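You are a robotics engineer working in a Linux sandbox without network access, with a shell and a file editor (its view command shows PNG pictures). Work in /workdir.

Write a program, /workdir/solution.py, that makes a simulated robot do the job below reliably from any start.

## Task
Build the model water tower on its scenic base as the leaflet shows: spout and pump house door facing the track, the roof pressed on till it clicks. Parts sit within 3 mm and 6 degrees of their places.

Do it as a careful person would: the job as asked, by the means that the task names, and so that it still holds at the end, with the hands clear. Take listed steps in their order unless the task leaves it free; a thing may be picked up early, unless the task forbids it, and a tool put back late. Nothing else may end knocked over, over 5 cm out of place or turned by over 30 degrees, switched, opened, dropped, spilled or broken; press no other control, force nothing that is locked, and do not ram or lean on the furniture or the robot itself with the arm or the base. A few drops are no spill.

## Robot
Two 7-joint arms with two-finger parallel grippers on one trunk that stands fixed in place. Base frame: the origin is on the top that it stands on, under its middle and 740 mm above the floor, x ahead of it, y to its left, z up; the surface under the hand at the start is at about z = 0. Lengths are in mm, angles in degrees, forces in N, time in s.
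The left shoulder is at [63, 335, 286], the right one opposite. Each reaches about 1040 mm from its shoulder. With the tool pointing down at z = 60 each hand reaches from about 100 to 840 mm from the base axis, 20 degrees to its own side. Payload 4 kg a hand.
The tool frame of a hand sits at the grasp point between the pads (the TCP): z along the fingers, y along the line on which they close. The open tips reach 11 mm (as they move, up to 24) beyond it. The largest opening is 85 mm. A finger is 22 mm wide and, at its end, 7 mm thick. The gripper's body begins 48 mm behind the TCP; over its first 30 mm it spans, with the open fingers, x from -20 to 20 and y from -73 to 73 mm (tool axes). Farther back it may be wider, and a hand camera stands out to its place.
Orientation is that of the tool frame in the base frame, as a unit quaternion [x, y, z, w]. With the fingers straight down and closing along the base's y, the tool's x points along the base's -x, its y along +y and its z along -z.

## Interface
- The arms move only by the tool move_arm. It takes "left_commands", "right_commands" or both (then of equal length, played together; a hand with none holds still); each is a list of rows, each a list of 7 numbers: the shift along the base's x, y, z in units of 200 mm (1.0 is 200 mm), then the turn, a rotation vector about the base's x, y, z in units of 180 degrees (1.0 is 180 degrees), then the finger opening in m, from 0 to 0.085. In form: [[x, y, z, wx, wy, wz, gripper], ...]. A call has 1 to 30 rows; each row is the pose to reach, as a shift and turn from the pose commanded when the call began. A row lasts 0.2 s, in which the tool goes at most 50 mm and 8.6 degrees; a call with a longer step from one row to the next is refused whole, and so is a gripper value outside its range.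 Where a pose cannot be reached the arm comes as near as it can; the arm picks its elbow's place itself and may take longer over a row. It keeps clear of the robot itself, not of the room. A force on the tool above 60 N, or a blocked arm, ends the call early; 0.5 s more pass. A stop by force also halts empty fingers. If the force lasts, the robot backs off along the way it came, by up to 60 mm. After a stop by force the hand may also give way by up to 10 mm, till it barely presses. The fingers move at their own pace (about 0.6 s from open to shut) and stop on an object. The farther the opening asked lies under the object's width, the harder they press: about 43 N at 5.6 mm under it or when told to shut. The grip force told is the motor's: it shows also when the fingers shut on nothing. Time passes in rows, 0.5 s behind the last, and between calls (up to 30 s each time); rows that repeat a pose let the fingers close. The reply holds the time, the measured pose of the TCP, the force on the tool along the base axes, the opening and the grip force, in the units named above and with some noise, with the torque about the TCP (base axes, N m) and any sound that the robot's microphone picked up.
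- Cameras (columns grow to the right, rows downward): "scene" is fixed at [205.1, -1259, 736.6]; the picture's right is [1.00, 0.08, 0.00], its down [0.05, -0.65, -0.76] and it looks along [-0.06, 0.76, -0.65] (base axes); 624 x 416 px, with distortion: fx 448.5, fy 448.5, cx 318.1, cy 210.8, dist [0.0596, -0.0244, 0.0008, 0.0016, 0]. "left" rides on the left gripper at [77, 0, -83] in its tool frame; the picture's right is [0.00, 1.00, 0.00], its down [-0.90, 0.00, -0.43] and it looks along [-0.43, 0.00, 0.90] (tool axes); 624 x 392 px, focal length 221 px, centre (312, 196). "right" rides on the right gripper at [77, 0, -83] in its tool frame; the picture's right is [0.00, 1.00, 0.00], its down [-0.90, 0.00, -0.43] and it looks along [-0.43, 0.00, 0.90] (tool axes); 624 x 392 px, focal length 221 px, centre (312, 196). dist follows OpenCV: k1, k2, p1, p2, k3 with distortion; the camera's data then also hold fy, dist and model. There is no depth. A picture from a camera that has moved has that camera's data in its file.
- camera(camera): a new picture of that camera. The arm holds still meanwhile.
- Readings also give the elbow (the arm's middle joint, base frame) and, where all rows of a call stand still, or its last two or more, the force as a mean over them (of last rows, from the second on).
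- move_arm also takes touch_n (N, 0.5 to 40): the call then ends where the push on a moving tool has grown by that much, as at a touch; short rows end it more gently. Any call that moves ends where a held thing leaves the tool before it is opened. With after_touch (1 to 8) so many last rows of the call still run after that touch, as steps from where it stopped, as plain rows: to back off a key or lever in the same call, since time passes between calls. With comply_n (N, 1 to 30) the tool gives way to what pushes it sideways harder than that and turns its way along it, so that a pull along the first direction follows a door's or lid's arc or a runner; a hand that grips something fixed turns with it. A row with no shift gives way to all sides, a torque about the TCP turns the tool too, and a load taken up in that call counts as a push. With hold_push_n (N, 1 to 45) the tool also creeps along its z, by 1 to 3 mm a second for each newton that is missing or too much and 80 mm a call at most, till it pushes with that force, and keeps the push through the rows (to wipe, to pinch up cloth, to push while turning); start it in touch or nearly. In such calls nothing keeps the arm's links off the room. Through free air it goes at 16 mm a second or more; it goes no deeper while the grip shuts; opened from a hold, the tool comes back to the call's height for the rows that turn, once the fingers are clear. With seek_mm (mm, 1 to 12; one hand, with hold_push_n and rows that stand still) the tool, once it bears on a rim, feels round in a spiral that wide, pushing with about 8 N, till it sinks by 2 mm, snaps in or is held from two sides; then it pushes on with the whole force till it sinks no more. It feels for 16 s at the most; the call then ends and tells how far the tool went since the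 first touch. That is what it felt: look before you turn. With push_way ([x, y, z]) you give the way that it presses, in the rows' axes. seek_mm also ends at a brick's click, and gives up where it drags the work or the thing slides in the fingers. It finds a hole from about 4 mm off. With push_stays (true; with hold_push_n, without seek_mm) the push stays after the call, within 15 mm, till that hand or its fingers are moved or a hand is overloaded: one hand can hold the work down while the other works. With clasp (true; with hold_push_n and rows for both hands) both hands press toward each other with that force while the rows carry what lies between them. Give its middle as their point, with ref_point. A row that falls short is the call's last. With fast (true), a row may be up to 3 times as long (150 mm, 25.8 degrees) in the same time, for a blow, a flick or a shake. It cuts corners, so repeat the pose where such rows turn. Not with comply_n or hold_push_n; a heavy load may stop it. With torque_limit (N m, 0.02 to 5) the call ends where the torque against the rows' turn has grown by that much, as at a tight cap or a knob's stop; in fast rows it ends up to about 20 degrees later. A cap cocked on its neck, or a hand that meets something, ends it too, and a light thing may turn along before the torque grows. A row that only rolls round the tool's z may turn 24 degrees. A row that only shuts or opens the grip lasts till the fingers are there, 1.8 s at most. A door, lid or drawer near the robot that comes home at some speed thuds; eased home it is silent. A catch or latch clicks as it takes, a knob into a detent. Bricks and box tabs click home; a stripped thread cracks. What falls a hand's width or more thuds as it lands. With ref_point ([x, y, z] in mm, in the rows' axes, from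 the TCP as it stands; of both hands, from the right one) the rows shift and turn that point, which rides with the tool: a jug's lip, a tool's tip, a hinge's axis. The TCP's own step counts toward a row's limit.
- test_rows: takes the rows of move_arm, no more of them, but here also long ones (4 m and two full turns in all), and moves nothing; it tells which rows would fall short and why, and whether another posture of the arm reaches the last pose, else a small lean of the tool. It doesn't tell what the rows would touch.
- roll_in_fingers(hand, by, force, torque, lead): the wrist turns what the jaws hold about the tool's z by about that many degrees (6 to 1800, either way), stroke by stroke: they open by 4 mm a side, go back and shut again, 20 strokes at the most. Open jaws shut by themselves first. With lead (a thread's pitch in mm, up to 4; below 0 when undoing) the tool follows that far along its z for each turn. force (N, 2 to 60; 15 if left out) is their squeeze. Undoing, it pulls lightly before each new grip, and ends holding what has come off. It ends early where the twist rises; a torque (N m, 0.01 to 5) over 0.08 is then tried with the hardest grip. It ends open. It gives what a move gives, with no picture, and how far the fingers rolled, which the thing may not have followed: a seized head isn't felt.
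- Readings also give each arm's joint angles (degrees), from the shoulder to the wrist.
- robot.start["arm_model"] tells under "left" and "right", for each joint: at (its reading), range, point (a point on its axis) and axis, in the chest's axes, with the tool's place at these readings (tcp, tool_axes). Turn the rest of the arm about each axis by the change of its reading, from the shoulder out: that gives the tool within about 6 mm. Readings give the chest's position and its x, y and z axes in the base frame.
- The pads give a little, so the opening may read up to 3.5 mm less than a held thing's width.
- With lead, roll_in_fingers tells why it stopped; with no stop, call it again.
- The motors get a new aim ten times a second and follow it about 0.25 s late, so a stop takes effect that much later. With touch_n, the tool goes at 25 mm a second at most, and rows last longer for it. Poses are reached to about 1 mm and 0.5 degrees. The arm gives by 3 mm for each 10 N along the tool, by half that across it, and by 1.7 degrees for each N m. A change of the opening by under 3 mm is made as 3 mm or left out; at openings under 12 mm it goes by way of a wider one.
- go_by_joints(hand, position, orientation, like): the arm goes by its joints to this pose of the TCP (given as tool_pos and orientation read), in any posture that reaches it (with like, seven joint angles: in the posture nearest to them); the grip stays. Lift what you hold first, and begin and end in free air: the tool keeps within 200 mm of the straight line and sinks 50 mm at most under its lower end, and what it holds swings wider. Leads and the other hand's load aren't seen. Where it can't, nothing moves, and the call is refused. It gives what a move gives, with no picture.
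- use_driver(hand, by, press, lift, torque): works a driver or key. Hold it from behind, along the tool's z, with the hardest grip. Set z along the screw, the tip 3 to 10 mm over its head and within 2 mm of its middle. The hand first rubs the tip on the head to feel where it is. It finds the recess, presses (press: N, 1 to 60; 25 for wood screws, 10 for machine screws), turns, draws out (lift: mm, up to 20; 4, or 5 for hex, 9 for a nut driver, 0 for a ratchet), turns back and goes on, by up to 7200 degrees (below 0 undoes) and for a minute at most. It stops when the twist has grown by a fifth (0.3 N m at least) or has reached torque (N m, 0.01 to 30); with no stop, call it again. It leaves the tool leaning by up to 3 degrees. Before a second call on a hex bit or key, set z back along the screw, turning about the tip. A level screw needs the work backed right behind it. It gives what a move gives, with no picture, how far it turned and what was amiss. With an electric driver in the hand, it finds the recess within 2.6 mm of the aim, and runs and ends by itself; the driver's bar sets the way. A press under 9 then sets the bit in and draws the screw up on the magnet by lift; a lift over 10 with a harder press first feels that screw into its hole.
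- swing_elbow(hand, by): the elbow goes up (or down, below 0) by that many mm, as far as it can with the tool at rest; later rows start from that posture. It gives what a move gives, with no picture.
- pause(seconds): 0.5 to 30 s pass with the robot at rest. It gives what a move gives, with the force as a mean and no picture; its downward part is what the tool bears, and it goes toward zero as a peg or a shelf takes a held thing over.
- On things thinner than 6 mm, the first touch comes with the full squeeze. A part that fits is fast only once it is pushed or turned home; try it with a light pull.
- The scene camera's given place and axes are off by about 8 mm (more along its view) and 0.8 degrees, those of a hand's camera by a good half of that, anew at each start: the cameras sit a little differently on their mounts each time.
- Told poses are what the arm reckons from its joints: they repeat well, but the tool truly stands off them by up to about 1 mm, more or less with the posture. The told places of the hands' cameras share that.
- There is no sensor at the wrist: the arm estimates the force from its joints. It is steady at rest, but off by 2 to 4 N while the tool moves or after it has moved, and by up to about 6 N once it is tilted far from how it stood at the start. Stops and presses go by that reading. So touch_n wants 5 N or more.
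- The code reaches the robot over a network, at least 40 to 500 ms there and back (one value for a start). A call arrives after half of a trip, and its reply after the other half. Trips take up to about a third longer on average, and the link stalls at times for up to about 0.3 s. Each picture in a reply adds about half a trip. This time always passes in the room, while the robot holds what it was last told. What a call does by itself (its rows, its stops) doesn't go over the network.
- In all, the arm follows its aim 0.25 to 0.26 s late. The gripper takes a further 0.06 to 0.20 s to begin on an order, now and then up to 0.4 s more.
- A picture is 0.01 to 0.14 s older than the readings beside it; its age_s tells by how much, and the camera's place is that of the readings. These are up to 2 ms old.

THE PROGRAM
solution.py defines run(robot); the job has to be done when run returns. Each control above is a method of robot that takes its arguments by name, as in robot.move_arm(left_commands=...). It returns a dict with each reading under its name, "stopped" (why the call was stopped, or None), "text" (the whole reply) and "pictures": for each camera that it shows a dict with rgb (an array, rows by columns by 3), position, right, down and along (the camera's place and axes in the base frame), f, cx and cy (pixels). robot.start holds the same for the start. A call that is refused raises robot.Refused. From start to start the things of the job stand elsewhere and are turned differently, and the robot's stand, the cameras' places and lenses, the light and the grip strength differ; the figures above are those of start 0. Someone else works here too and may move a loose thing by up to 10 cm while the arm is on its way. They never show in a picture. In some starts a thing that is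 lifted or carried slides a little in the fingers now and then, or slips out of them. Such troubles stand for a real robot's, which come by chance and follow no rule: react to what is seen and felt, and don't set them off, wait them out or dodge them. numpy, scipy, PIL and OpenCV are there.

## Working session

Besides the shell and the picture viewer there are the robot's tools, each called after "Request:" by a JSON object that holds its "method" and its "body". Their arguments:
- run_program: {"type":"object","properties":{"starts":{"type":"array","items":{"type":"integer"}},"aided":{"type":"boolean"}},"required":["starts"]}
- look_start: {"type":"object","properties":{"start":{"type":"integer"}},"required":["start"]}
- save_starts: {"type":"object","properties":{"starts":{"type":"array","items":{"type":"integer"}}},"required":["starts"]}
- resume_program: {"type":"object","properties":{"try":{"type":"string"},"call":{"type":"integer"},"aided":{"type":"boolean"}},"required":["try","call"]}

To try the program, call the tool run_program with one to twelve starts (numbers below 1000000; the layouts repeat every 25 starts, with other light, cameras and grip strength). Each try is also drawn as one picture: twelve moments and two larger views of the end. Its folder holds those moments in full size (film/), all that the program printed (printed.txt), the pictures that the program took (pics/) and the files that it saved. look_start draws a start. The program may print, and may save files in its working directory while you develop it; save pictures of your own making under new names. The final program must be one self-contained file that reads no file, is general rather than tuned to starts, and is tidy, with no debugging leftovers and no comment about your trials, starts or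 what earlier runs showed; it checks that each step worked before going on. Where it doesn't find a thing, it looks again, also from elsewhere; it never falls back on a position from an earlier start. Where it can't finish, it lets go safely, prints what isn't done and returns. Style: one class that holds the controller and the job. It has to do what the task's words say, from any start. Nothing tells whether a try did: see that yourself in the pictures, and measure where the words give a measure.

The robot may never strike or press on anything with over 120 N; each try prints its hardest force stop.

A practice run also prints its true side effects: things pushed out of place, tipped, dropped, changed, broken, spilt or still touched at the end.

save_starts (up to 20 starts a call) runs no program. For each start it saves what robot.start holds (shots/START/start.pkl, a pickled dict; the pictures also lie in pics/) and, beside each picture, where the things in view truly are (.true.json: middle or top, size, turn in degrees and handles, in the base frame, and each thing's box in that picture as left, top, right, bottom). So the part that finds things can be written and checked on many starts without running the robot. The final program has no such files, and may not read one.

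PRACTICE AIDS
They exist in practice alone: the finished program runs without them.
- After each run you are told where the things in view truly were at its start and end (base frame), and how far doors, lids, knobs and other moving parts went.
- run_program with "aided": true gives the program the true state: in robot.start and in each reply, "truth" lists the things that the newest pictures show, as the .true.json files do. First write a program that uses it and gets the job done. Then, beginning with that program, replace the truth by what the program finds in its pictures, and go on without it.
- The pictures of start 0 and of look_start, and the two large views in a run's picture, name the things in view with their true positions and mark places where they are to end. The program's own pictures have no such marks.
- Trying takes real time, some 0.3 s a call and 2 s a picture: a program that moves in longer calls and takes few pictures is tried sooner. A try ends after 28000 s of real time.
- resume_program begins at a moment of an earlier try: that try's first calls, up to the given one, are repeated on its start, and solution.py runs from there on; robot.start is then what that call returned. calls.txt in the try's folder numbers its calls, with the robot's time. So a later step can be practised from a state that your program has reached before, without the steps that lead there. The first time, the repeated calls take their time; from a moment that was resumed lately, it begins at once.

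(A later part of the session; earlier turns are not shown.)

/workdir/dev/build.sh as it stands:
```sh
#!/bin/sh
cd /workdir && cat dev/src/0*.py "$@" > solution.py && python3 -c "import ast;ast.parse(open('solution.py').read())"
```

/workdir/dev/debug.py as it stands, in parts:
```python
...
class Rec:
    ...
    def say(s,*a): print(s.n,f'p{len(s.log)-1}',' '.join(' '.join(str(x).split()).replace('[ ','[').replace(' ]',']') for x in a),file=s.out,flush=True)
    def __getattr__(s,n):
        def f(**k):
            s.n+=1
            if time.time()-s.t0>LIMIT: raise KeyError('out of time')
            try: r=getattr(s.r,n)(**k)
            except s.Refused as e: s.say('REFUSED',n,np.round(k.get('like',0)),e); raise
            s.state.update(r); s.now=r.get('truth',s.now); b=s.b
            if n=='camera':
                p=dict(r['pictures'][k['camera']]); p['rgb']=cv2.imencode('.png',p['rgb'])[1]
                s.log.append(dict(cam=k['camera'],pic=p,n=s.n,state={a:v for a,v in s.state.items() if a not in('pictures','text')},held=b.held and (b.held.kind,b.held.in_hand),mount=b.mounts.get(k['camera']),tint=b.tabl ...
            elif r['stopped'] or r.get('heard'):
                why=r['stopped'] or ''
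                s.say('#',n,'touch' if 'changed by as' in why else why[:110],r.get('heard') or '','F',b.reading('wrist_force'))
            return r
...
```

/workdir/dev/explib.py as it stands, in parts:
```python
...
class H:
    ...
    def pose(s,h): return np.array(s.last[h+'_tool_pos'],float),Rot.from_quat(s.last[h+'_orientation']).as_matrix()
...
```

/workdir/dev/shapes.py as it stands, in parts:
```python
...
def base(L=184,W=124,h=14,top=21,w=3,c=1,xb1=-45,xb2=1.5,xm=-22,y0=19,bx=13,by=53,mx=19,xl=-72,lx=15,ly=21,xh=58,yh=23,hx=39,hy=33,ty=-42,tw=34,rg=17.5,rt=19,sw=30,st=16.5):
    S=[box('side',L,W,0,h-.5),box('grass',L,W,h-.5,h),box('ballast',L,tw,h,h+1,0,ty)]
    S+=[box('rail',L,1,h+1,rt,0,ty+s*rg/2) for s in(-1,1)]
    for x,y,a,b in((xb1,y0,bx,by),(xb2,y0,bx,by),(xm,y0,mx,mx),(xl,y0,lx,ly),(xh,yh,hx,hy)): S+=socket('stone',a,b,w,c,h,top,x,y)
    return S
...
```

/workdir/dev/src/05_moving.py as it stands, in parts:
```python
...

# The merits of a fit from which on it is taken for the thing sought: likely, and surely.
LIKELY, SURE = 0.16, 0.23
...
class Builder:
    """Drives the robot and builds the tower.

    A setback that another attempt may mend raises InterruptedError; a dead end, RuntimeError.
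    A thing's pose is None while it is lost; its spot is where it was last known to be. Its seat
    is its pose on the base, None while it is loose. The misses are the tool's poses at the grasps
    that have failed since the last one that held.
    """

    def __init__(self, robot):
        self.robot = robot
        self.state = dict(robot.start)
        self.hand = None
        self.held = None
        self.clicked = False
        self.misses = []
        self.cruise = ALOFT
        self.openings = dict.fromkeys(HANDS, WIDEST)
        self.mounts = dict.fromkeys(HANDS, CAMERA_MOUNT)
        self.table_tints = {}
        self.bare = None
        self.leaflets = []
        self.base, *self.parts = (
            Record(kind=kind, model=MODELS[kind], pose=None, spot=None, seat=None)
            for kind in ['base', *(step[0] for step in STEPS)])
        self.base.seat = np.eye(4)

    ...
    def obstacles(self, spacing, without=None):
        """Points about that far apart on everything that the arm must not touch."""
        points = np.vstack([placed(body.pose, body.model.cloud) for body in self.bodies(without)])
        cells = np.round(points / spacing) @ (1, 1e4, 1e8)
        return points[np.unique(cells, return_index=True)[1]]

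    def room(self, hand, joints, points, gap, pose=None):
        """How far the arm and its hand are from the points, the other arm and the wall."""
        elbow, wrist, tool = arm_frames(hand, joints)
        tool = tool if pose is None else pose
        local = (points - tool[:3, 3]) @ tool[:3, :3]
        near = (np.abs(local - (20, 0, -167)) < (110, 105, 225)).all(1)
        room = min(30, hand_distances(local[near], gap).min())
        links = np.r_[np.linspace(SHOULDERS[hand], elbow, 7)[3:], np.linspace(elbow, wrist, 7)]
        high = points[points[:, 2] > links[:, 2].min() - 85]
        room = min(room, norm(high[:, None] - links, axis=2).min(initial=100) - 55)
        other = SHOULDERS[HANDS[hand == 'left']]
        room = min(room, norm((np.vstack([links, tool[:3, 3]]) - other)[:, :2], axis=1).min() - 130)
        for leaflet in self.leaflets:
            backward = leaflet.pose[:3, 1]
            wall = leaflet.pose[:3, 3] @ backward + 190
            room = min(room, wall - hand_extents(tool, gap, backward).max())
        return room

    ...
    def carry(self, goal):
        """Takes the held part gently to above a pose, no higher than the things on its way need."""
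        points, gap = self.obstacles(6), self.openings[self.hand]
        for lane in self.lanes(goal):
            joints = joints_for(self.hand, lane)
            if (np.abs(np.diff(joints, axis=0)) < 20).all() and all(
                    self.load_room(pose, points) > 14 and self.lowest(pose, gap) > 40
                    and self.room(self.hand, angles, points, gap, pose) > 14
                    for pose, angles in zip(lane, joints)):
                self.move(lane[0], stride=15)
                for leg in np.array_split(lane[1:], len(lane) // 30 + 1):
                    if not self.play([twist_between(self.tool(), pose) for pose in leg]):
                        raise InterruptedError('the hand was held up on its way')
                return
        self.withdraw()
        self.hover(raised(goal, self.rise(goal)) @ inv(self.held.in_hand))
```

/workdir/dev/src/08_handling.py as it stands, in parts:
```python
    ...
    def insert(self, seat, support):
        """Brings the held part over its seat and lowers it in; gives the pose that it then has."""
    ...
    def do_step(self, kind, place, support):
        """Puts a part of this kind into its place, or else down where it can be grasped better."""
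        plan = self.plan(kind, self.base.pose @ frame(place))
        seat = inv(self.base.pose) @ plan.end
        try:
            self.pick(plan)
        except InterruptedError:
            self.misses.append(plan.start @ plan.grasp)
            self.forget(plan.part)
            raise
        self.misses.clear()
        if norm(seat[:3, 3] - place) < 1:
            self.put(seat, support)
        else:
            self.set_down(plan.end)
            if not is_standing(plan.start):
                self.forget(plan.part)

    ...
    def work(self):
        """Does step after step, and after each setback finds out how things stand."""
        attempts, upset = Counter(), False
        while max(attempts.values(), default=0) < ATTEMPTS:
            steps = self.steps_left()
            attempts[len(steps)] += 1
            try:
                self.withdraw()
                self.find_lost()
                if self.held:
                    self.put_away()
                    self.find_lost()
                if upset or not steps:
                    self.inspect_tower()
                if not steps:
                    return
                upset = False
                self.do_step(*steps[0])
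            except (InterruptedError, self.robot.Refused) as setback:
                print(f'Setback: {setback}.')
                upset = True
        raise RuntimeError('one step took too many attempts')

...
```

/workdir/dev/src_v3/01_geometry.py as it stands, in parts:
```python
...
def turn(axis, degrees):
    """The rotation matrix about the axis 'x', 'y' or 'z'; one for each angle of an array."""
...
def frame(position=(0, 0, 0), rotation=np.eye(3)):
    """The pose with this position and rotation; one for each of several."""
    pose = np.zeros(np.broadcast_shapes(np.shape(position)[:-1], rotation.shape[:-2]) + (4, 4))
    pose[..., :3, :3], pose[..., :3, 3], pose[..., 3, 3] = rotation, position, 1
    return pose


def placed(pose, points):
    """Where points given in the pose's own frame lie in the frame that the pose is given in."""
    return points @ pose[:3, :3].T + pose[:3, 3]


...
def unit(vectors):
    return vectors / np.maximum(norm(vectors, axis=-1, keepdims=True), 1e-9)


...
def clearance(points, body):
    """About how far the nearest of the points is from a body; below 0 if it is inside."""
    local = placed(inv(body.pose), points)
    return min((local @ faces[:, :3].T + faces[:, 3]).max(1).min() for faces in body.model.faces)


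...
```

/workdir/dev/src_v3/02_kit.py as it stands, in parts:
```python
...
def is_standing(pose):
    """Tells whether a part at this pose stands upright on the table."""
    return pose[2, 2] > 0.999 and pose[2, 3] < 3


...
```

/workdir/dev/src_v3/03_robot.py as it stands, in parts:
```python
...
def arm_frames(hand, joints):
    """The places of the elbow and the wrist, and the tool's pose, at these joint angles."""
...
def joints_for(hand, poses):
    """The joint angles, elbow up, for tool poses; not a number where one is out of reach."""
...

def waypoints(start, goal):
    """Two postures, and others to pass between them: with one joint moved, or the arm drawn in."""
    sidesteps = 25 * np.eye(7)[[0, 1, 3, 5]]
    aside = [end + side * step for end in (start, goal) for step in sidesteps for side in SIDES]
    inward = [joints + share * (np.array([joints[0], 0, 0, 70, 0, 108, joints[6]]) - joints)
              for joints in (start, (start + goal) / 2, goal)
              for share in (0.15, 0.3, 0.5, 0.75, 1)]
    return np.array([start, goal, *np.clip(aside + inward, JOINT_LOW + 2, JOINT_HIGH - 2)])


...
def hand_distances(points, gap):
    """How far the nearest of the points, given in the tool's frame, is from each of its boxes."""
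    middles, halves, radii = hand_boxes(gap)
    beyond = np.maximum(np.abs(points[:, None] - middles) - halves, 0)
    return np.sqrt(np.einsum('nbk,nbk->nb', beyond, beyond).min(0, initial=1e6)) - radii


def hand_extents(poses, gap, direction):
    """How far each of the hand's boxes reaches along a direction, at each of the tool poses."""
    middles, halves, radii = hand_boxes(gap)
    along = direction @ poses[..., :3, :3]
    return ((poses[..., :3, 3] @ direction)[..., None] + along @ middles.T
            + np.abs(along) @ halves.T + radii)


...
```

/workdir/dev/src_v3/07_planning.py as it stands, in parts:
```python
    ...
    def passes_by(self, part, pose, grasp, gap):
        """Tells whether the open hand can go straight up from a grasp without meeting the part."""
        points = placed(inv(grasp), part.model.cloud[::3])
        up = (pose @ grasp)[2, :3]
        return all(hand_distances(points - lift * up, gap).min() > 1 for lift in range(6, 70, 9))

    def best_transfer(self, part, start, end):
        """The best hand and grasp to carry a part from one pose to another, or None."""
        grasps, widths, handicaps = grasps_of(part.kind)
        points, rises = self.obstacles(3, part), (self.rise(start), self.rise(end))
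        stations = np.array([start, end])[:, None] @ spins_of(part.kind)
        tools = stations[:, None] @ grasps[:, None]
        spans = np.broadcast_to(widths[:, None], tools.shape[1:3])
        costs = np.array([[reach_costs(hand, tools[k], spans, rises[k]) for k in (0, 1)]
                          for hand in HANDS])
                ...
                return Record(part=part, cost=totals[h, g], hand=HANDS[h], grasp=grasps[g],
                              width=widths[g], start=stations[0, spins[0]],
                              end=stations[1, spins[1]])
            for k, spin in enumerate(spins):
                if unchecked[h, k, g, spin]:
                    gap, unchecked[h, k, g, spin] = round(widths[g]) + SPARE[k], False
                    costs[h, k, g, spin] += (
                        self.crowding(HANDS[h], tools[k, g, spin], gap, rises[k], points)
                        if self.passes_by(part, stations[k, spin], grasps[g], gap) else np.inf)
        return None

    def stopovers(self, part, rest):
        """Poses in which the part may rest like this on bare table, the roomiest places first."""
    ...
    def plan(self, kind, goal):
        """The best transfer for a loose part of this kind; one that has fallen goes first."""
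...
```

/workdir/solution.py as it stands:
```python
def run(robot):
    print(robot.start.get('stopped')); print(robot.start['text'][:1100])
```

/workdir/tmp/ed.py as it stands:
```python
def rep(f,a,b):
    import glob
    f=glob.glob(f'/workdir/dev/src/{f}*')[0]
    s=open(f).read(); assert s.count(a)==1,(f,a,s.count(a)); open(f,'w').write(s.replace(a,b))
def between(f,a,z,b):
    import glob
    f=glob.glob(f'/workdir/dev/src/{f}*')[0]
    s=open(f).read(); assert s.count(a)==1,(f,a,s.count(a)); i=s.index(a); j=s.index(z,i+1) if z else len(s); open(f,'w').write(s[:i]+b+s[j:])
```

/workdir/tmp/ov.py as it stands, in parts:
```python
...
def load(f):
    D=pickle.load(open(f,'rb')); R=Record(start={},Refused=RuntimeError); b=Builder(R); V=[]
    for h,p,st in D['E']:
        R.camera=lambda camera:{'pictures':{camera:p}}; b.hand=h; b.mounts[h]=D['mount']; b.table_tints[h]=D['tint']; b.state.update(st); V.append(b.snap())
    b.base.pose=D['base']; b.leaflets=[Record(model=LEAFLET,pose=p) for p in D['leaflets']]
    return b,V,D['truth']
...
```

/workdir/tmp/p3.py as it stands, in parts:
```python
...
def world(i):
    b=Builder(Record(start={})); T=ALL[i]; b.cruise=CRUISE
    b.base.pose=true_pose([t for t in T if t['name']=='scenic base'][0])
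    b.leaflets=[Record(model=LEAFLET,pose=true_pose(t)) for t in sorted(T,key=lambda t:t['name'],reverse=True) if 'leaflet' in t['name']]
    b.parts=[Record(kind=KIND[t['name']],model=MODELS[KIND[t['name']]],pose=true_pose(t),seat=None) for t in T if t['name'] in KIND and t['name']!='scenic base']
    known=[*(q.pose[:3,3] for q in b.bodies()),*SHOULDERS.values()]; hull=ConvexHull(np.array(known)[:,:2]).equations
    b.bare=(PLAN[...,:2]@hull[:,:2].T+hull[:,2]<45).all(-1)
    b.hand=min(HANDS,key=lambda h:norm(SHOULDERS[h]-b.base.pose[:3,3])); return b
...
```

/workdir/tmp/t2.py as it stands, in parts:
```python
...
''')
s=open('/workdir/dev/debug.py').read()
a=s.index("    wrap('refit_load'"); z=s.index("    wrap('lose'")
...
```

```bash
cd /workdir && cp tmp/solution_035.py solution.py; python3 - <<'EOF'
import pickle,glob,collections
K=collections.Counter()
for f in sorted(glob.glob('runs/0[23]*/log.pkl')):
    try: D=pickle.load(open(f,'rb'))
    except Exception as e: continue
    if not D['log']: continue
    s=D['log'][-1]['state']; K.update(s.keys())
    x={k:v for k,v in s.items() if 'hardest' in k or 'leant' in k or 'stops so' in k}
    if any('hardest' in k for k in x): print(f,x)
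print({k:n for k,n in K.items() if not k.startswith(('left_','right_'))})
EOF
grep -h "blocked" runs/*/log.txt | cut -c1-150 | head
```

```text
{'stopped': 75, 'time': 75, 'chest position': 75, 'chest axes': 75, 'truth': 75, 'arm_model': 75, 'taken': 75, "right joints allow a turn about the tool's z of": 46, "left joints allow a turn about the tool's z of": 57, 'heard': 64, 'stopped in row 7 (left hand)': 11, 'stopped in row 13 (right hand)': 1, 'stopped in row 9 (left hand)': 19, 'stopped in row 8 (left hand)': 6, 'stopped in row 3 (left hand)': 1, 'stopped in row 4 (right hand)': 2, 'stopped in row 9 (right hand)': 8, 'stopped in row 20 (left hand)': 1, 'stopped in row 10 (left hand)': 2, 'stopped in row 7 (right hand)': 7, 'stopped in row 12 (right hand)': 1, 'stopped in row 8 (right hand)': 5, 'stopped in row 22 (left hand)': 2, 'stopped in row 25 (left hand)': 1, 'stopped in row 18 (right hand)': 1, 'stopped in row 15 (right hand)': 1, 'stopped in row 4 (left hand)': 3, 'stopped in row 10 (right hand)': 1, 'stopped in row 26 (left hand)': 1, 'stopped in row 5 (left hand)': 1, 'stopped in row 2 (left hand)': 1, 'stopped in row 3 (right hand)': 1, 'stopped in row 13 (left hand)': 1, 'stopped in row 6 (right hand)': 2}
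```

View /workdir/runs/036_start519/film.png

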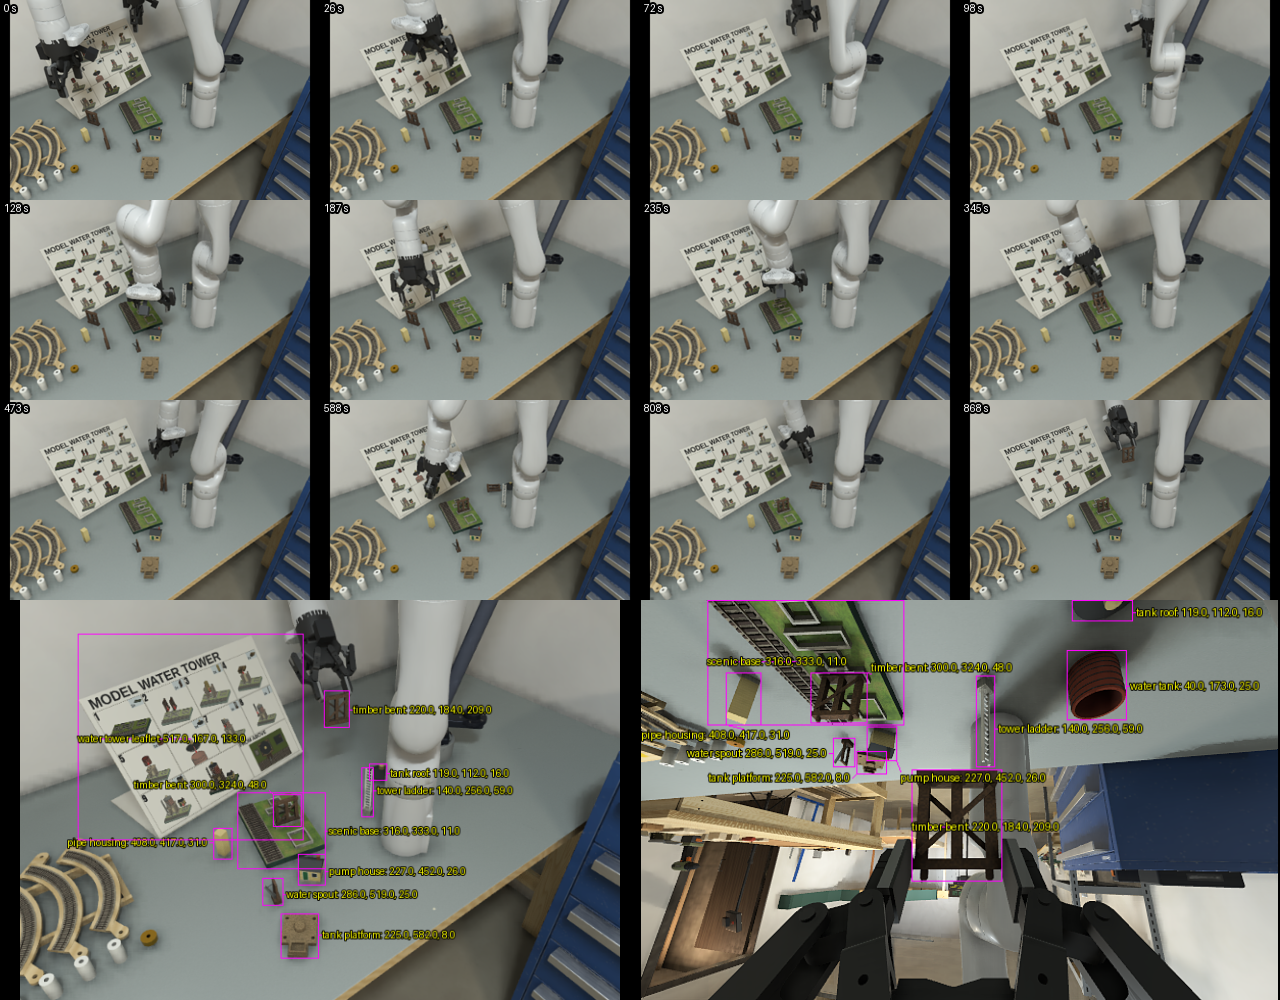

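```bash
cd /workdir && export OMP_NUM_THREADS=1 && cat > tmp/sw.py <<'EOF'
import pickle,glob,sys,numpy as np
sys.path.insert(0,'.')
from solution import *
def swivel(h,j):
    e,w,_=arm_frames(h,np.array(j)); s=SHOULDERS[h]; a=unit(w-s); r=e-s-a*((e-s)@a); side=unit(np.cross(UP,a)); return np.degrees(np.arctan2(r@side,r@np.cross(a,side)))
print('contact',swivel('right',[17.4,32.3,-42.1,106.8,-41.2,35.3,-77.9]))
H,F=[],[]
for f in sorted(glob.glob('runs/0[23]*/log.pkl')):
    D=pickle.load(open(f,'rb'))
    for l in D['log']:
        if l['cam']!='scene': (H if l['held'] else F).append(abs(swivel(l['cam'],l['state'][l['cam']+'_joint angles'])))
for X in (H,F): print(len(X),np.percentile(X,[50,90,99,99.9,100]).round())
EOF
python3 tmp/sw.py
```

```text
contact -22.554074516562906
1885 [ 5. 22. 54. 77. 78.]
7858 [ 0.  2. 15. 47. 78.]
```

```bash
cd /workdir && export OMP_NUM_THREADS=1 OPENBLAS_NUM_THREADS=1 && cat tmp/p3.py | head -40; (timeout 560 python3 tmp/p3.py "[0,1,2,3,4,6,7,8,9,10,11,12,13,14,15,16,17,18,19,20,21,22,23,24]" > tmp/p3_before.txt 2>&1; tail -3 tmp/p3_before.txt | cut -c1-250)
```

```text
exec(open('dev/lib.py').read())
ALL=pickle.load(open('tmp/all.pkl','rb'))
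def world(i):
    b=Builder(Record(start={})); T=ALL[i]; b.cruise=CRUISE
    b.base.pose=true_pose([t for t in T if t['name']=='scenic base'][0])
    b.leaflets=[Record(model=LEAFLET,pose=true_pose(t)) for t in sorted(T,key=lambda t:t['name'],reverse=True) if 'leaflet' in t['name']]
    b.parts=[Record(kind=KIND[t['name']],model=MODELS[KIND[t['name']]],pose=true_pose(t),seat=None) for t in T if t['name'] in KIND and t['name']!='scenic base']
    known=[*(q.pose[:3,3] for q in b.bodies()),*SHOULDERS.values()]; hull=ConvexHull(np.array(known)[:,:2]).equations
    b.bare=(PLAN[...,:2]@hull[:,:2].T+hull[:,2]<45).all(-1)
    b.hand=min(HANDS,key=lambda h:norm(SHOULDERS[h]-b.base.pose[:3,3])); return b
def slant(p): return np.degrees(np.arccos(np.clip(-p[2,2],-1,1)))
def lane_of(b,r):
    b.held=r.part; r.part.in_hand=inv(r.grasp); tool=raised(r.start@r.grasp,20); b.tool=lambda:tool; b.openings[b.hand]=r.width-4; out=[]
    b.move=lambda p,**k:out.append(int(round((p@r.part.in_hand)[2,3]))); b.play=lambda t,**k:out.append(int((twisted(tool,t[-1])@r.part.in_hand)[2,3])) or True; b.withdraw=lambda:0; b.hover=lambda p:out.append('HIGH')
    b.carry(r.end); b.held=None; return f'{out[0]}:{out[-1]}'
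if __name__=='__main__':
  for i in eval(sys.argv[1]):
    b=world(i); txt=[]; t=time.time()
    for kind,place,rim in STEPS:
        if not [p for p in b.parts if p.kind==kind and p.seat is None]: continue
        T=b.base.pose@frame(place)
        for _ in range(3):
            r=b.plan(kind,T); b.hand=r.hand; txt.append(f"{kind.split()[-1][:2]} {r.hand[0]}{r.cost:.0f}/{slant(r.start@r.grasp):.0f} {lane_of(b,r)}"); r.part.pose=r.end
            if norm(r.end[:3,3]-T[:3,3])<1: r.part.seat=inv(b.base.pose)@r.end; break
    print(i,'|'.join(txt),round(time.time()-t),flush=True)
22 be l0/0 50:59|be l1/10 50:59|ho l6/10 50:135|pl l12/10 50:120|ta l3/10 50:129|ro l1/0 50:173|sp l3/0 50:175|la l2/0 50:215|ho l6/10 50:58 9
23 be l1/0 50:59|be l1/10 50:58|ho l5/0 50:95|pl l6/10 50:121|ta l4/20 50:129|ro l3/10 50:173|sp l11/20 50:174|la l5/10 50:175|ho r14/0 50:58 7
24 be r3/20 50:59|be r1/10 70:69|ho r6/10 50:135|pl l19/0 50:50|pl r13/10 50:121|ta r1/10 50:129|ro r2/0 50:173|sp r6/10 50:175|la r5/10 50:215|ho r11/30 50:59 9
```

```bash
cd /workdir && export OMP_NUM_THREADS=1 OPENBLAS_NUM_THREADS=1 && cat > tmp/e11.py <<'EOF'
import sys; sys.path.insert(0,'tmp')
from ed import *
rep('03','''def waypoints(start, goal):''','''def swivelled(elbow, wrist, degrees):
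    """Places that an elbow passes as it swings so far to either side; all from the shoulder."""
    axis, angles = unit(wrist), np.radians(np.linspace(-degrees, degrees, 5))[:, None]
    pivot = axis * (elbow @ axis)
    return pivot + np.cos(angles) * (elbow - pivot) + np.sin(angles) * np.cross(axis, elbow)


def waypoints(start, goal):''')
rep('05','''    def room(self, hand, joints, points, gap, pose=None):
        """How far the arm and its hand are from the points, the other arm and the wall."""
''','''    def room(self, hand, joints, points, gap, pose=None, drift=0):
        """How far the arm and its hand are from the points, the other arm and the wall, toward
        which the elbow may swing by the drift."""
''')
rep('05','''        for leaflet in self.leaflets:
            backward = leaflet.pose[:3, 1]
            wall = leaflet.pose[:3, 3] @ backward + 190
            room = min(room, wall - hand_extents(tool, gap, backward).max())
''','''        elbows = swivelled(elbow - SHOULDERS[hand], wrist - SHOULDERS[hand], drift)
        for leaflet in self.leaflets:
            backward = leaflet.pose[:3, 1]
            wall = leaflet.pose[:3, 3] @ backward + 190
            elbow_room = max(wall - SHOULDERS[hand] @ backward - 75, 30) - (elbows @ backward).max()
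            room = min(room, elbow_room, wall - hand_extents(tool, gap, backward).max())
''')
rep('05',"self.room(self.hand, angles, points, gap, pose) > 14","self.room(self.hand, angles, points, gap, pose, DRIFT) > 14")
rep('05','''# The merits of a fit''','''# How far the arm may swing its elbow out of its own accord while the tool follows a lane.
DRIFT = 80

# The merits of a fit''')
rep('07','''    def best_transfer(self, part, start, end):''','''    def pinches(self, pose, width, points):
        """Tells whether the fingers, shut to that width at a pose, also catch one of the points."""
        near = points[norm(points - pose[:3, 3], axis=1) < 100]
        return hand_distances(placed(inv(pose), near), width).min() < 1.5

    def best_transfer(self, part, start, end):''')
rep('07','''                        if self.passes_by(part, stations[k, spin], grasps[g], gap) else np.inf)
''','''                        if self.passes_by(part, stations[k, spin], grasps[g], gap) else np.inf)
                    if k == 0 and self.pinches(tools[k, g, spin], widths[g], points):
                        costs[h, k, g, spin] += 60
''')
rep('05','''    that have failed since the last one that held.
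''','''    that have failed since the last one that held. After an upset, which is a setback or the
    freeing of a fallen part, the parts that are in place may have been disturbed.
''')
rep('05','''        self.clicked = False
        self.misses''','''        self.clicked = False
        self.upset = False
        self.misses''')
rep('08','''        seat = inv(self.base.pose) @ plan.end
''','''        seat, self.upset = inv(self.base.pose) @ plan.end, not is_standing(plan.start)
''')
rep('08','''        attempts, upset = Counter(), False
''','''        attempts = Counter()
''')
rep('08','''                if upset or not steps:''','''                if self.upset or not steps:''')
rep('08','''                upset = False
''','')
rep('08','''                upset = True
''','''                self.upset = True
''')
rep('08','''and after each setback finds out''','''and after each upset finds out''')
EOF
python3 tmp/e11.py && sh dev/build.sh && python3 tmp/lint.py | grep -v "^free"; awk 'length>100' solution.py; head -5 dev/lib.py | cut -c1-200; timeout 560 python3 tmp/p3.py "[0,1,2,3,4,6,7,8,9,10,11,12,13,14,15,16,17,18,19,20,21,22,23,24]" > tmp/p3_after.txt 2>&1; diff <(sed 's/ [0-9]*$//' tmp/p3_before.txt) <(sed 's/ [0-9]*$//' tmp/p3_after.txt); wc -l tmp/p3_*.txt
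```

```text
unused __init__
1886
import glob, pickle, time, sys
exec(''.join(open(f).read() for f in sorted(glob.glob('/workdir/dev/src/0*.py'))))
np.set_printoptions(precision=1,suppress=True,linewidth=170)
KIND={'scenic base':'base','timber bent':'bent','pipe housing':'pipe housing','tower ladder':'ladder','pump house':'pump house','tank platform':'platform','water tank':'tank','water spout':'spout','ta
def true_pose(t):
5c5
< 4 be l0/0 50:59|be l1/10 50:59|ho l3/0 50:95|pl l8/0 50:121|ta l7/30 50:129|ro l7/20 50:173|sp l4/0 50:175|la l3/10 50:175|ho l28/30 50:49|ho r12/10 50:58
---
> 4 be l0/0 50:59|be l1/10 50:59|ho l3/0 50:95|pl l8/0 50:121|ta l7/30 50:129|ro l7/20 50:173|sp l4/0 50:175|la l3/10 50:175|ho l28/30 50:49|ho r12/10 175:175
23c23
< 23 be l1/0 50:59|be l1/10 50:58|ho l5/0 50:95|pl l6/10 50:121|ta l4/20 50:129|ro l3/10 50:173|sp l11/20 50:174|la l5/10 50:175|ho r14/0 50:58
---
> 23 be l1/0 50:59|be l1/10 50:58|ho l5/0 50:95|pl l6/10 50:121|ta l4/20 50:129|ro l3/10 50:173|sp l11/20 50:174|la l5/10 50:175|ho r14/0 50:70
  24 tmp/p3_after.txt
  24 tmp/p3_before.txt
  48 total
```

```bash
cd /workdir && export OMP_NUM_THREADS=1 OPENBLAS_NUM_THREADS=1 && grep -n "swivelled\|DRIFT\|pinches\|self.upset" solution.py | cut -c1-130; cat > tmp/p7.py <<'EOF'
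import sys; sys.argv=['x']
exec(open('tmp/p3.py').read().split("if __name__")[0])
b=world(19); j=np.array([17.4,32.3,-42.1,106.8,-41.2,35.3,-77.9]); e,w,tool=arm_frames('right',j); jc=joints_for('right',tool); ec=arm_frames('right',jc)[0]
far=np.array([[5000.,5000,0]])
print('elbow at contact',e,'planned',ec,'apart',round(norm(e-ec)))
print('room at contact',round(b.room('right',j,far,52)),'planned posture',round(b.room('right',jc,far,52)),'with drift',round(b.room('right',jc,far,52,None,DRIFT)))
# a bent leaning on the seated one
for lean in (25,35,45):
    b=world(19); A,B=[p for p in b.parts if p.kind=='bent']; A.seat=frame((-45,18,14)); A.pose=b.base.pose@A.seat
    for x in np.arange(40,-40,-.5):
        B.pose=b.base.pose@frame((x,18,24),turn('y',-lean))
        if clearance(placed(B.pose,B.model.cloud),A)<.5: break
    pts=b.obstacles(3,B); goal=b.base.pose@frame((1,18,14))
    for name,f in (('without',lambda *a:False),('with',Builder.pinches.__get__(b))):
        b.pinches=f; r=b.plan('bent',goal)
        print(lean,name,r.hand,r.width,round(r.cost),'pinches other:',Builder.pinches(b,r.start@r.grasp,r.width,pts))
EOF
timeout 550 python3 tmp/p7.py
```

```text
407:def swivelled(elbow, wrist, degrees):
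1018:DRIFT = 80
1058:        self.upset = False
1187:        elbows = swivelled(elbow - SHOULDERS[hand], wrist - SHOULDERS[hand], drift)
1302:                    and self.room(self.hand, angles, points, gap, pose, DRIFT) > 14
1571:    def pinches(self, pose, width, points):
1607:                    if k == 0 and self.pinches(tools[k, g, spin], widths[g], points):
1820:        seat, self.upset = inv(self.base.pose) @ plan.end, not is_standing(plan.start)
1854:                if self.upset or not steps:
1861:                self.upset = True
elbow at contact [ 274.6 -262.8  641.5] planned [ 190.5 -193.3  661.7] apart 111
room at contact -12 planned posture 30 with drift -194
25 without left 52 5 pinches other: True
25 with left 52 13 pinches other: False
35 without left 52 6 pinches other: True
35 with left 52 14 pinches other: False
45 without left 52 7 pinches other: True
45 with left 52 14 pinches other: False
```

```bash
cd /workdir && python3 - <<'EOF'
s=open('dev/debug.py').read()
a="            s.state.update(r); s.now=r.get('truth',s.now); b=s.b\n"
if 'LEANT' not in s:
    assert s.count(a)==1
    s=s.replace(a,a+"            for l in r.get('text','').split('\\n'):\n                if 'leant' in l or 'blocked' in l: s.say('LOSE','LEANT',l[:120]); print('LEANT',s.n,l[:120])\n")
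    open('dev/debug.py','w').write(s)
EOF
sh dev/build.sh dev/debug.py && grep -c LEANT solution.py
```

```text
1
```

Request:
{"method": "run_program", "body": {"starts": [519,504,548,644,609,606], "aided": true}}

```text
start 519: the program ran to its end; ended at 1247 s after 610 calls; force stops 0; side effects: none; picture: runs/037_start519/film.png
truly, at the start (base frame, mm): scenic base middle [316.0, 333.0, 11.0], turned 124.0 degrees; timber bent middle [399.0, 503.0, 34.0], turned -149.0 degrees; timber bent middle [488.0, 407.0, 34.0], turned -106.0 degrees; pipe housing middle [478.0, 498.0, 31.0], turned -122.0 degrees; tower ladder middle [140.0, 256.0, 59.0], turned -110.0 degrees; pump house middle [227.0, 452.0, 26.0], turned 179.0 degrees; tank platform middle [225.0, 582.0, 8.0], turned -173.0 degrees; water spout middle [286.0, 519.0, 25.0], turned 122.0 degrees; tank roof middle [120.0, 112.0, 16.0], turned -166.0 degrees; water tower leaflet middle [517.0, 167.0, 133.0], turned -123.0 degrees; thumb nut middle [468.0, 624.0, 7.0], turned 45.0 degrees; white spacer middle [501.0, 660.0, 19.0], turned -135.0 degrees; track curve middle [611.0, 537.0, 20.0], turned -135.0 degrees; white spacer middle [535.0, 694.0, 19.0], turned -135.0 degrees; track curve middle [656.0, 582.0, 20.0], turned -135.0 degrees; white spacer middle [569.0, 728.0, 19.0], turned -135.0 degrees
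truly, at the end (base frame, mm): scenic base middle [316.0, 333.0, 11.0], turned 124.0 degrees; timber bent middle [300.0, 324.0, 48.0], turned 124.0 degrees; timber bent middle [326.0, 286.0, 48.0], turned -56.0 degrees; pipe housing middle [313.0, 305.0, 45.0], turned 124.0 degrees; tower ladder middle [341.0, 263.0, 73.0], turned -55.0 degrees; pump house middle [265.0, 369.0, 40.0], turned 124.0 degrees; tank platform middle [323.0, 311.0, 83.0], turned 124.0 degrees; water tank middle [314.0, 305.0, 109.0], turned -156.0 degrees; water spout middle [353.0, 331.0, 109.0], turned 124.0 degrees; tank roof middle [314.0, 305.0, 144.0], turned -79.0 degrees
Setback: the pump house slipped out of the fingers.
The water tower is built.

start 504: the program ran to its end; ended at 903 s after 464 calls; force stops 0; side effects: none; picture: runs/037_start504/film.png
truly, at the start (base frame, mm): scenic base middle [304.0, 373.0, 11.0], turned -134.0 degrees; timber bent middle [478.0, 420.0, 34.0], turned -166.0 degrees; timber bent middle [474.0, 353.0, 34.0], turned -136.0 degrees; pipe housing middle [365.0, 607.0, 31.0], turned -158.0 degrees; tower ladder middle [214.0, 193.0, 59.0], turned -156.0 degrees; pump house middle [66.0, 235.0, 26.0], turned -70.0 degrees; tank platform middle [365.0, 522.0, 8.0], turned 50.0 degrees; water tank middle [-42.0, 366.0, 25.0], turned 75.0 degrees; water spout middle [359.0, 234.0, 25.0], turned -90.0 degrees; tank roof middle [168.0, 438.0, 16.0], turned 115.0 degrees; water tower leaflet middle [487.0, 143.0, 133.0], turned -139.0 degrees; thumb nut middle [468.0, 624.0, 7.0], turned 45.0 degrees; white spacer middle [501.0, 660.0, 19.0], turned -135.0 degrees; track curve middle [611.0, 537.0, 20.0], turned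 -135.0 degrees; white spacer middle [535.0, 694.0, 19.0], turned -135.0 degrees; track curve middle [656.0, 582.0, 20.0], turned -135.0 degrees
truly, at the end (base frame, mm): scenic base middle [304.0, 373.0, 11.0], turned -134.0 degrees; timber bent middle [317.0, 360.0, 48.0], turned -134.0 degrees; timber bent middle [348.0, 393.0, 48.0], turned 46.0 degrees; pipe housing middle [332.0, 377.0, 45.0], turned -134.0 degrees; tower ladder middle [367.0, 413.0, 73.0], turned -133.0 degrees; pump house middle [280.0, 316.0, 40.0], turned -134.0 degrees; tank platform middle [324.0, 384.0, 83.0], turned -133.0 degrees; water tank middle [333.0, 376.0, 109.0], turned -123.0 degrees; water spout middle [298.0, 408.0, 109.0], turned -133.0 degrees; tank roof middle [333.0, 376.0, 144.0], turned -17.0 degrees
The water tower is built.

start 548: the program ran to its end; ended at 793 s after 425 calls; force stops 0; side effects: none; picture: runs/037_start548/film.png
truly, at the start (base frame, mm): scenic base middle [278.0, 385.0, 11.0], turned -133.0 degrees; timber bent middle [412.0, 334.0, 34.0], turned -131.0 degrees; timber bent middle [509.0, 444.0, 34.0], turned -173.0 degrees; pipe housing middle [412.0, 436.0, 31.0], turned 115.0 degrees; tower ladder middle [213.0, 233.0, 59.0], turned -145.0 degrees; pump house middle [382.0, 239.0, 26.0], turned -90.0 degrees; tank platform middle [214.0, 520.0, 8.0], turned -42.0 degrees; water tank middle [95.0, 488.0, 25.0], turned 39.0 degrees; water spout middle [68.0, 199.0, 25.0], turned -155.0 degrees; tank roof middle [298.0, 176.0, 16.0], turned 67.0 degrees; water tower leaflet middle [517.0, 140.0, 133.0], turned -141.0 degrees; white spacer middle [501.0, 660.0, 19.0], turned -135.0 degrees; thumb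 nut middle [468.0, 624.0, 7.0], turned 45.0 degrees; white spacer middle [535.0, 694.0, 19.0], turned -135.0 degrees; white spacer middle [569.0, 728.0, 19.0], turned -135.0 degrees; track curve middle [611.0, 537.0, 20.0], turned -135.0 degrees
truly, at the end (base frame, mm): scenic base middle [278.0, 385.0, 11.0], turned -133.0 degrees; timber bent middle [322.0, 406.0, 48.0], turned 47.0 degrees; timber bent middle [291.0, 372.0, 48.0], turned -133.0 degrees; pipe housing middle [306.0, 389.0, 45.0], turned -133.0 degrees; tower ladder middle [341.0, 426.0, 73.0], turned -133.0 degrees; pump house middle [255.0, 329.0, 40.0], turned -133.0 degrees; tank platform middle [299.0, 397.0, 83.0], turned -133.0 degrees; water tank middle [307.0, 389.0, 109.0], turned -87.0 degrees; water spout middle [272.0, 422.0, 109.0], turned -135.0 degrees; tank roof middle [307.0, 389.0, 144.0], turned -136.0 degrees
The water tower is built.

start 644: the program ran to its end; ended at 2237 s after 815 calls; force stops 0; side effects: none; picture: runs/037_start644/film.png
truly, at the start (base frame, mm): scenic base middle [316.0, 333.0, 11.0], turned 124.0 degrees; timber bent middle [399.0, 503.0, 34.0], turned -149.0 degrees; timber bent middle [488.0, 407.0, 34.0], turned -106.0 degrees; pipe housing middle [478.0, 498.0, 31.0], turned -122.0 degrees; tower ladder middle [140.0, 256.0, 59.0], turned -110.0 degrees; pump house middle [227.0, 452.0, 26.0], turned 179.0 degrees; tank platform middle [225.0, 582.0, 8.0], turned -173.0 degrees; water tank middle [40.0, 173.0, 25.0], turned 44.0 degrees; water spout middle [286.0, 519.0, 25.0], turned 122.0 degrees; tank roof middle [120.0, 112.0, 16.0], turned -166.0 degrees; thumb nut middle [468.0, 624.0, 7.0],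 turned 45.0 degrees; water tower leaflet middle [517.0, 167.0, 133.0], turned -123.0 degrees; white spacer middle [501.0, 660.0, 19.0], turned -135.0 degrees; white spacer middle [535.0, 694.0, 19.0], turned -135.0 degrees; track curve middle [611.0, 537.0, 20.0], turned -135.0 degrees; white spacer middle [569.0, 728.0, 19.0], turned -135.0 degrees
truly, at the end (base frame, mm): scenic base middle [316.0, 333.0, 11.0], turned 124.0 degrees; timber bent middle [300.0, 324.0, 48.0], turned 124.0 degrees; timber bent middle [326.0, 286.0, 48.0], turned 124.0 degrees; pipe housing middle [313.0, 305.0, 45.0], turned 124.0 degrees; tower ladder middle [341.0, 264.0, 73.0], turned -55.0 degrees; pump house middle [265.0, 369.0, 40.0], turned 124.0 degrees; tank platform middle [322.0, 311.0, 83.0], turned 124.0 degrees; water tank middle [314.0, 306.0, 109.0], turned 138.0 degrees; water spout middle [352.0, 332.0, 109.0], turned 124.0 degrees; tank roof middle [314.0, 306.0, 144.0], turned -130.0 degrees
Setback: the platform slipped out of the fingers.
Setback: the bent is not in its seat.
Setback: the platform is no longer where it was.
Setback: the tank slipped out of the fingers.
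Setback: the roof slipped out of the fingers.
Setback: the pump house slipped out of the fingers.
The water tower is built.

start 609: the program ran to its end; ended at 935 s after 433 calls; force stops 0; side effects: none; picture: runs/037_start609/film.png
truly, at the start (base frame, mm): scenic base middle [154.0, -37.0, 11.0], turned -2.0 degrees; timber bent middle [327.0, 102.0, 34.0], turned -51.0 degrees; timber bent middle [394.0, 187.0, 34.0], turned -65.0 degrees; pipe housing middle [292.0, 6.0, 31.0], turned 63.0 degrees; tower ladder middle [331.0, -136.0, 59.0], turned -65.0 degrees; pump house middle [400.0, -85.0, 26.0], turned 84.0 degrees; tank platform middle [77.0, 100.0, 8.0], turned -28.0 degrees; water tank middle [60.0, -165.0, 25.0], turned -111.0 degrees; water spout middle [178.0, -271.0, 25.0], turned -178.0 degrees; tank roof middle [386.0, 25.0, 16.0], turned 30.0 degrees; water tower leaflet middle [553.0, 14.0, 133.0], turned -93.0 degrees; track curve middle [352.0, 311.0, 20.0], turned -90.0 degrees; track curve middle [352.0, 375.0, 20.0], turned -90.0 degrees; track curve middle [352.0, 439.0, 20.0], turned -90.0 degrees
truly, at the end (base frame, mm): scenic base middle [154.0, -37.0, 11.0], turned -2.0 degrees; timber bent middle [156.0, -18.0, 48.0], turned 179.0 degrees; timber bent middle [110.0, -17.0, 48.0], turned -2.0 degrees; pipe housing middle [133.0, -18.0, 45.0], turned -92.0 degrees; tower ladder middle [83.0, -16.0, 73.0], turned 179.0 degrees; pump house middle [213.0, -17.0, 40.0], turned -2.0 degrees; tank platform middle [133.0, -29.0, 83.0], turned -2.0 degrees; water tank middle [133.0, -18.0, 109.0], turned -117.0 degrees; water spout middle [132.0, -65.0, 109.0], turned -2.0 degrees; tank roof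 middle [133.0, -18.0, 144.0], turned 21.0 degrees
The water tower is built.

start 606: the program ran to its end; ended at 968 s after 463 calls; force stops 0; side effects: none; picture: runs/037_start606/film.png
truly, at the start (base frame, mm): scenic base middle [307.0, -3.0, 11.0], turned -80.0 degrees; timber bent middle [209.0, 123.0, 34.0], turned -88.0 degrees; timber bent middle [352.0, 251.0, 34.0], turned -114.0 degrees; pipe housing middle [131.0, 0.0, 31.0], turned -104.0 degrees; tower ladder middle [185.0, 26.0, 59.0], turned -119.0 degrees; pump house middle [226.0, -149.0, 26.0], turned -79.0 degrees; tank platform middle [190.0, 228.0, 8.0], turned -125.0 degrees; water tank middle [21.0, 115.0, 25.0], turned -59.0 degrees; water spout middle [412.0, -194.0, 25.0], turned 94.0 degrees; tank roof middle [63.0, -85.0, 16.0], turned 171.0 degrees; water tower leaflet middle [532.0, 56.0, 133.0], turned -100.0 degrees; track curve middle [352.0, 411.0, 20.0], turned -90.0 degrees; track curve middle [352.0, 475.0, 20.0], turned -90.0 degrees; track curve middle [352.0, 539.0, 20.0], turned -90.0 degrees; thumb nut middle [189.0, 372.0, 7.0], turned 90.0 degrees; white spacer middle [187.0, 421.0, 19.0], turned -90.0 degrees
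truly, at the end (base frame, mm): scenic base middle [307.0, -3.0, 11.0], turned -80.0 degrees; timber bent middle [325.0, -1.0, 48.0], turned -81.0 degrees; timber bent middle [318.0, 44.0, 48.0], turned 99.0 degrees; pipe housing middle [321.0, 22.0, 45.0], turned 10.0 degrees; tower ladder middle [313.0, 71.0, 73.0], turned -80.0 degrees; pump house middle [339.0, -56.0, 40.0], turned -80.0 degrees; tank platform middle [311.0, 20.0, 83.0], turned -81.0 degrees; water tank middle [322.0, 22.0, 109.0], turned 83.0 degrees; water spout middle [275.0, 14.0, 109.0], turned -80.0 degrees; tank roof middle [322.0, 22.0, 144.0], turned 13.0 degrees
Setback: the platform is no longer where it was.
The water tower is built.
```

```bash
cd /workdir && sh dev/build.sh && cp solution.py tmp/solution_038.py && grep -c LEANT runs/037_start*/log.txt | tr '\n' ' '; echo; grep -h "LOSE\|PLAN\|False\|fit_lying\|^[0-9]* p[0-9]* end" runs/037_start644/log.txt | cut -c1-135 | sed -n '4,24p'
```

```text
runs/037_start504/log.txt:0 runs/037_start519/log.txt:0 runs/037_start548/log.txt:0 runs/037_start606/log.txt:0 runs/037_start609/log.txt:0 runs/037_start644/log.txt:0 
218 p70 PLAN platform left 58 cost 6 [-0. -3.2 23.] slants [10, 10] to [313.6 305. 75.7]
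232 p73 LOSE platform slipped out of the fingers [0.9 0.7 44.9 0. -0. -0.2] TILT 1
248 p80 fit_lying platform 0.32 [323. 310.3 84.] up [-0. 0. 1.] [1. 0.3 1.5 -0. 0. -0.1] TILT 1
256 p84 seated bent False 0.3 [1.7 -0.1 -1.7 0.3 -0.4 -0.5] true [-3.3 4.9 -1.2 -11.] TILT 11
265 p88 seated bent False 0.3 [1. -0.3 -2.4 -0.4 0.5 1.5] true [-3.3 4.9 -1.2 -11.] TILT 11
265 p88 LOSE bent is not in its seat [-3.3 4.9 -1.2 -11.] TILT 11
281 p95 fit_lying bent 0.21 [330.1 281.2 48.8] up [0.2 -0. 1.] [1.1 0.2 -0.2 -0.5] TILT 11
285 p97 fit_lying bent 0.18 [329.9 281.3 47.8] up [0.2 -0. 1.] [0.9 0.3 -1.2 -0.4] TILT 11
290 p99 fit_lying bent 0.2 [330. 281.1 48.3] up [-0.2 -0. 1.] [1. 0.1 -0.7 -0.7] TILT 11
299 p103 fit_lying bent 0.21 [329.9 280.8 49.1] up [0.2 -0. 1.] [0.9 -0.2 0.1 -0.8] TILT 11
304 p105 fit_lying bent 0.18 [329.5 280.8 45.1] up [-0.1 0. -1.] [0.5 -0.2 -3.9 162.7] TILT 11
310 p107 fit_lying bent 0.2 [330.2 281.1 48.7] up [0.2 -0. 1.] [1.2 0.1 -0.3 -0.6] TILT 11
318 p111 fit_lying bent 0.13 [343.2 285.7 56.6] up [-0.1 -0.8 0.7] [14.2 4.7 7.6 38.] TILT 11
323 p113 fit_lying bent 0.13 [341.3 286.4 59.5] up [-0.2 0.2 1.] [12.3 5.4 10.5 5.3] TILT 11
327 p115 fit_lying bent 0.12 [342.3 288.8 63.6] up [0.1 -1. -0.1] [13.3 7.8 14.6 84.8] TILT 11
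335 p119 fit_lying bent 0.03 [478.2 274.3 29.8] up [0.1 -1. 0.1] [149.2 -6.7 -19.2 72.5] TILT 11
344 p123 PLAN platform left 58 cost 7 [-0. -3.2 23.] slants [10, 10] to [252. 132. 0.]
379 p134 fit_lying platform 0.39 [252.9 120.4 7.5] up [-0. 0. 1.] [1. -0.6 0. 0. 0. -0.2]
387 p138 PLAN bent left 52 cost 1 [1.6 0. 67.9] slants [0, 10] to [325.6 285.8 13.8]
424 p150 PLAN platform left 58 cost 6 [-0. -3.2 23.] slants [10, 10] to [312.7 304.8 75.9]
432 p152 LOSE platform is no longer where it was [17.5 -65.4 0. -0. -0. -0.2]
```

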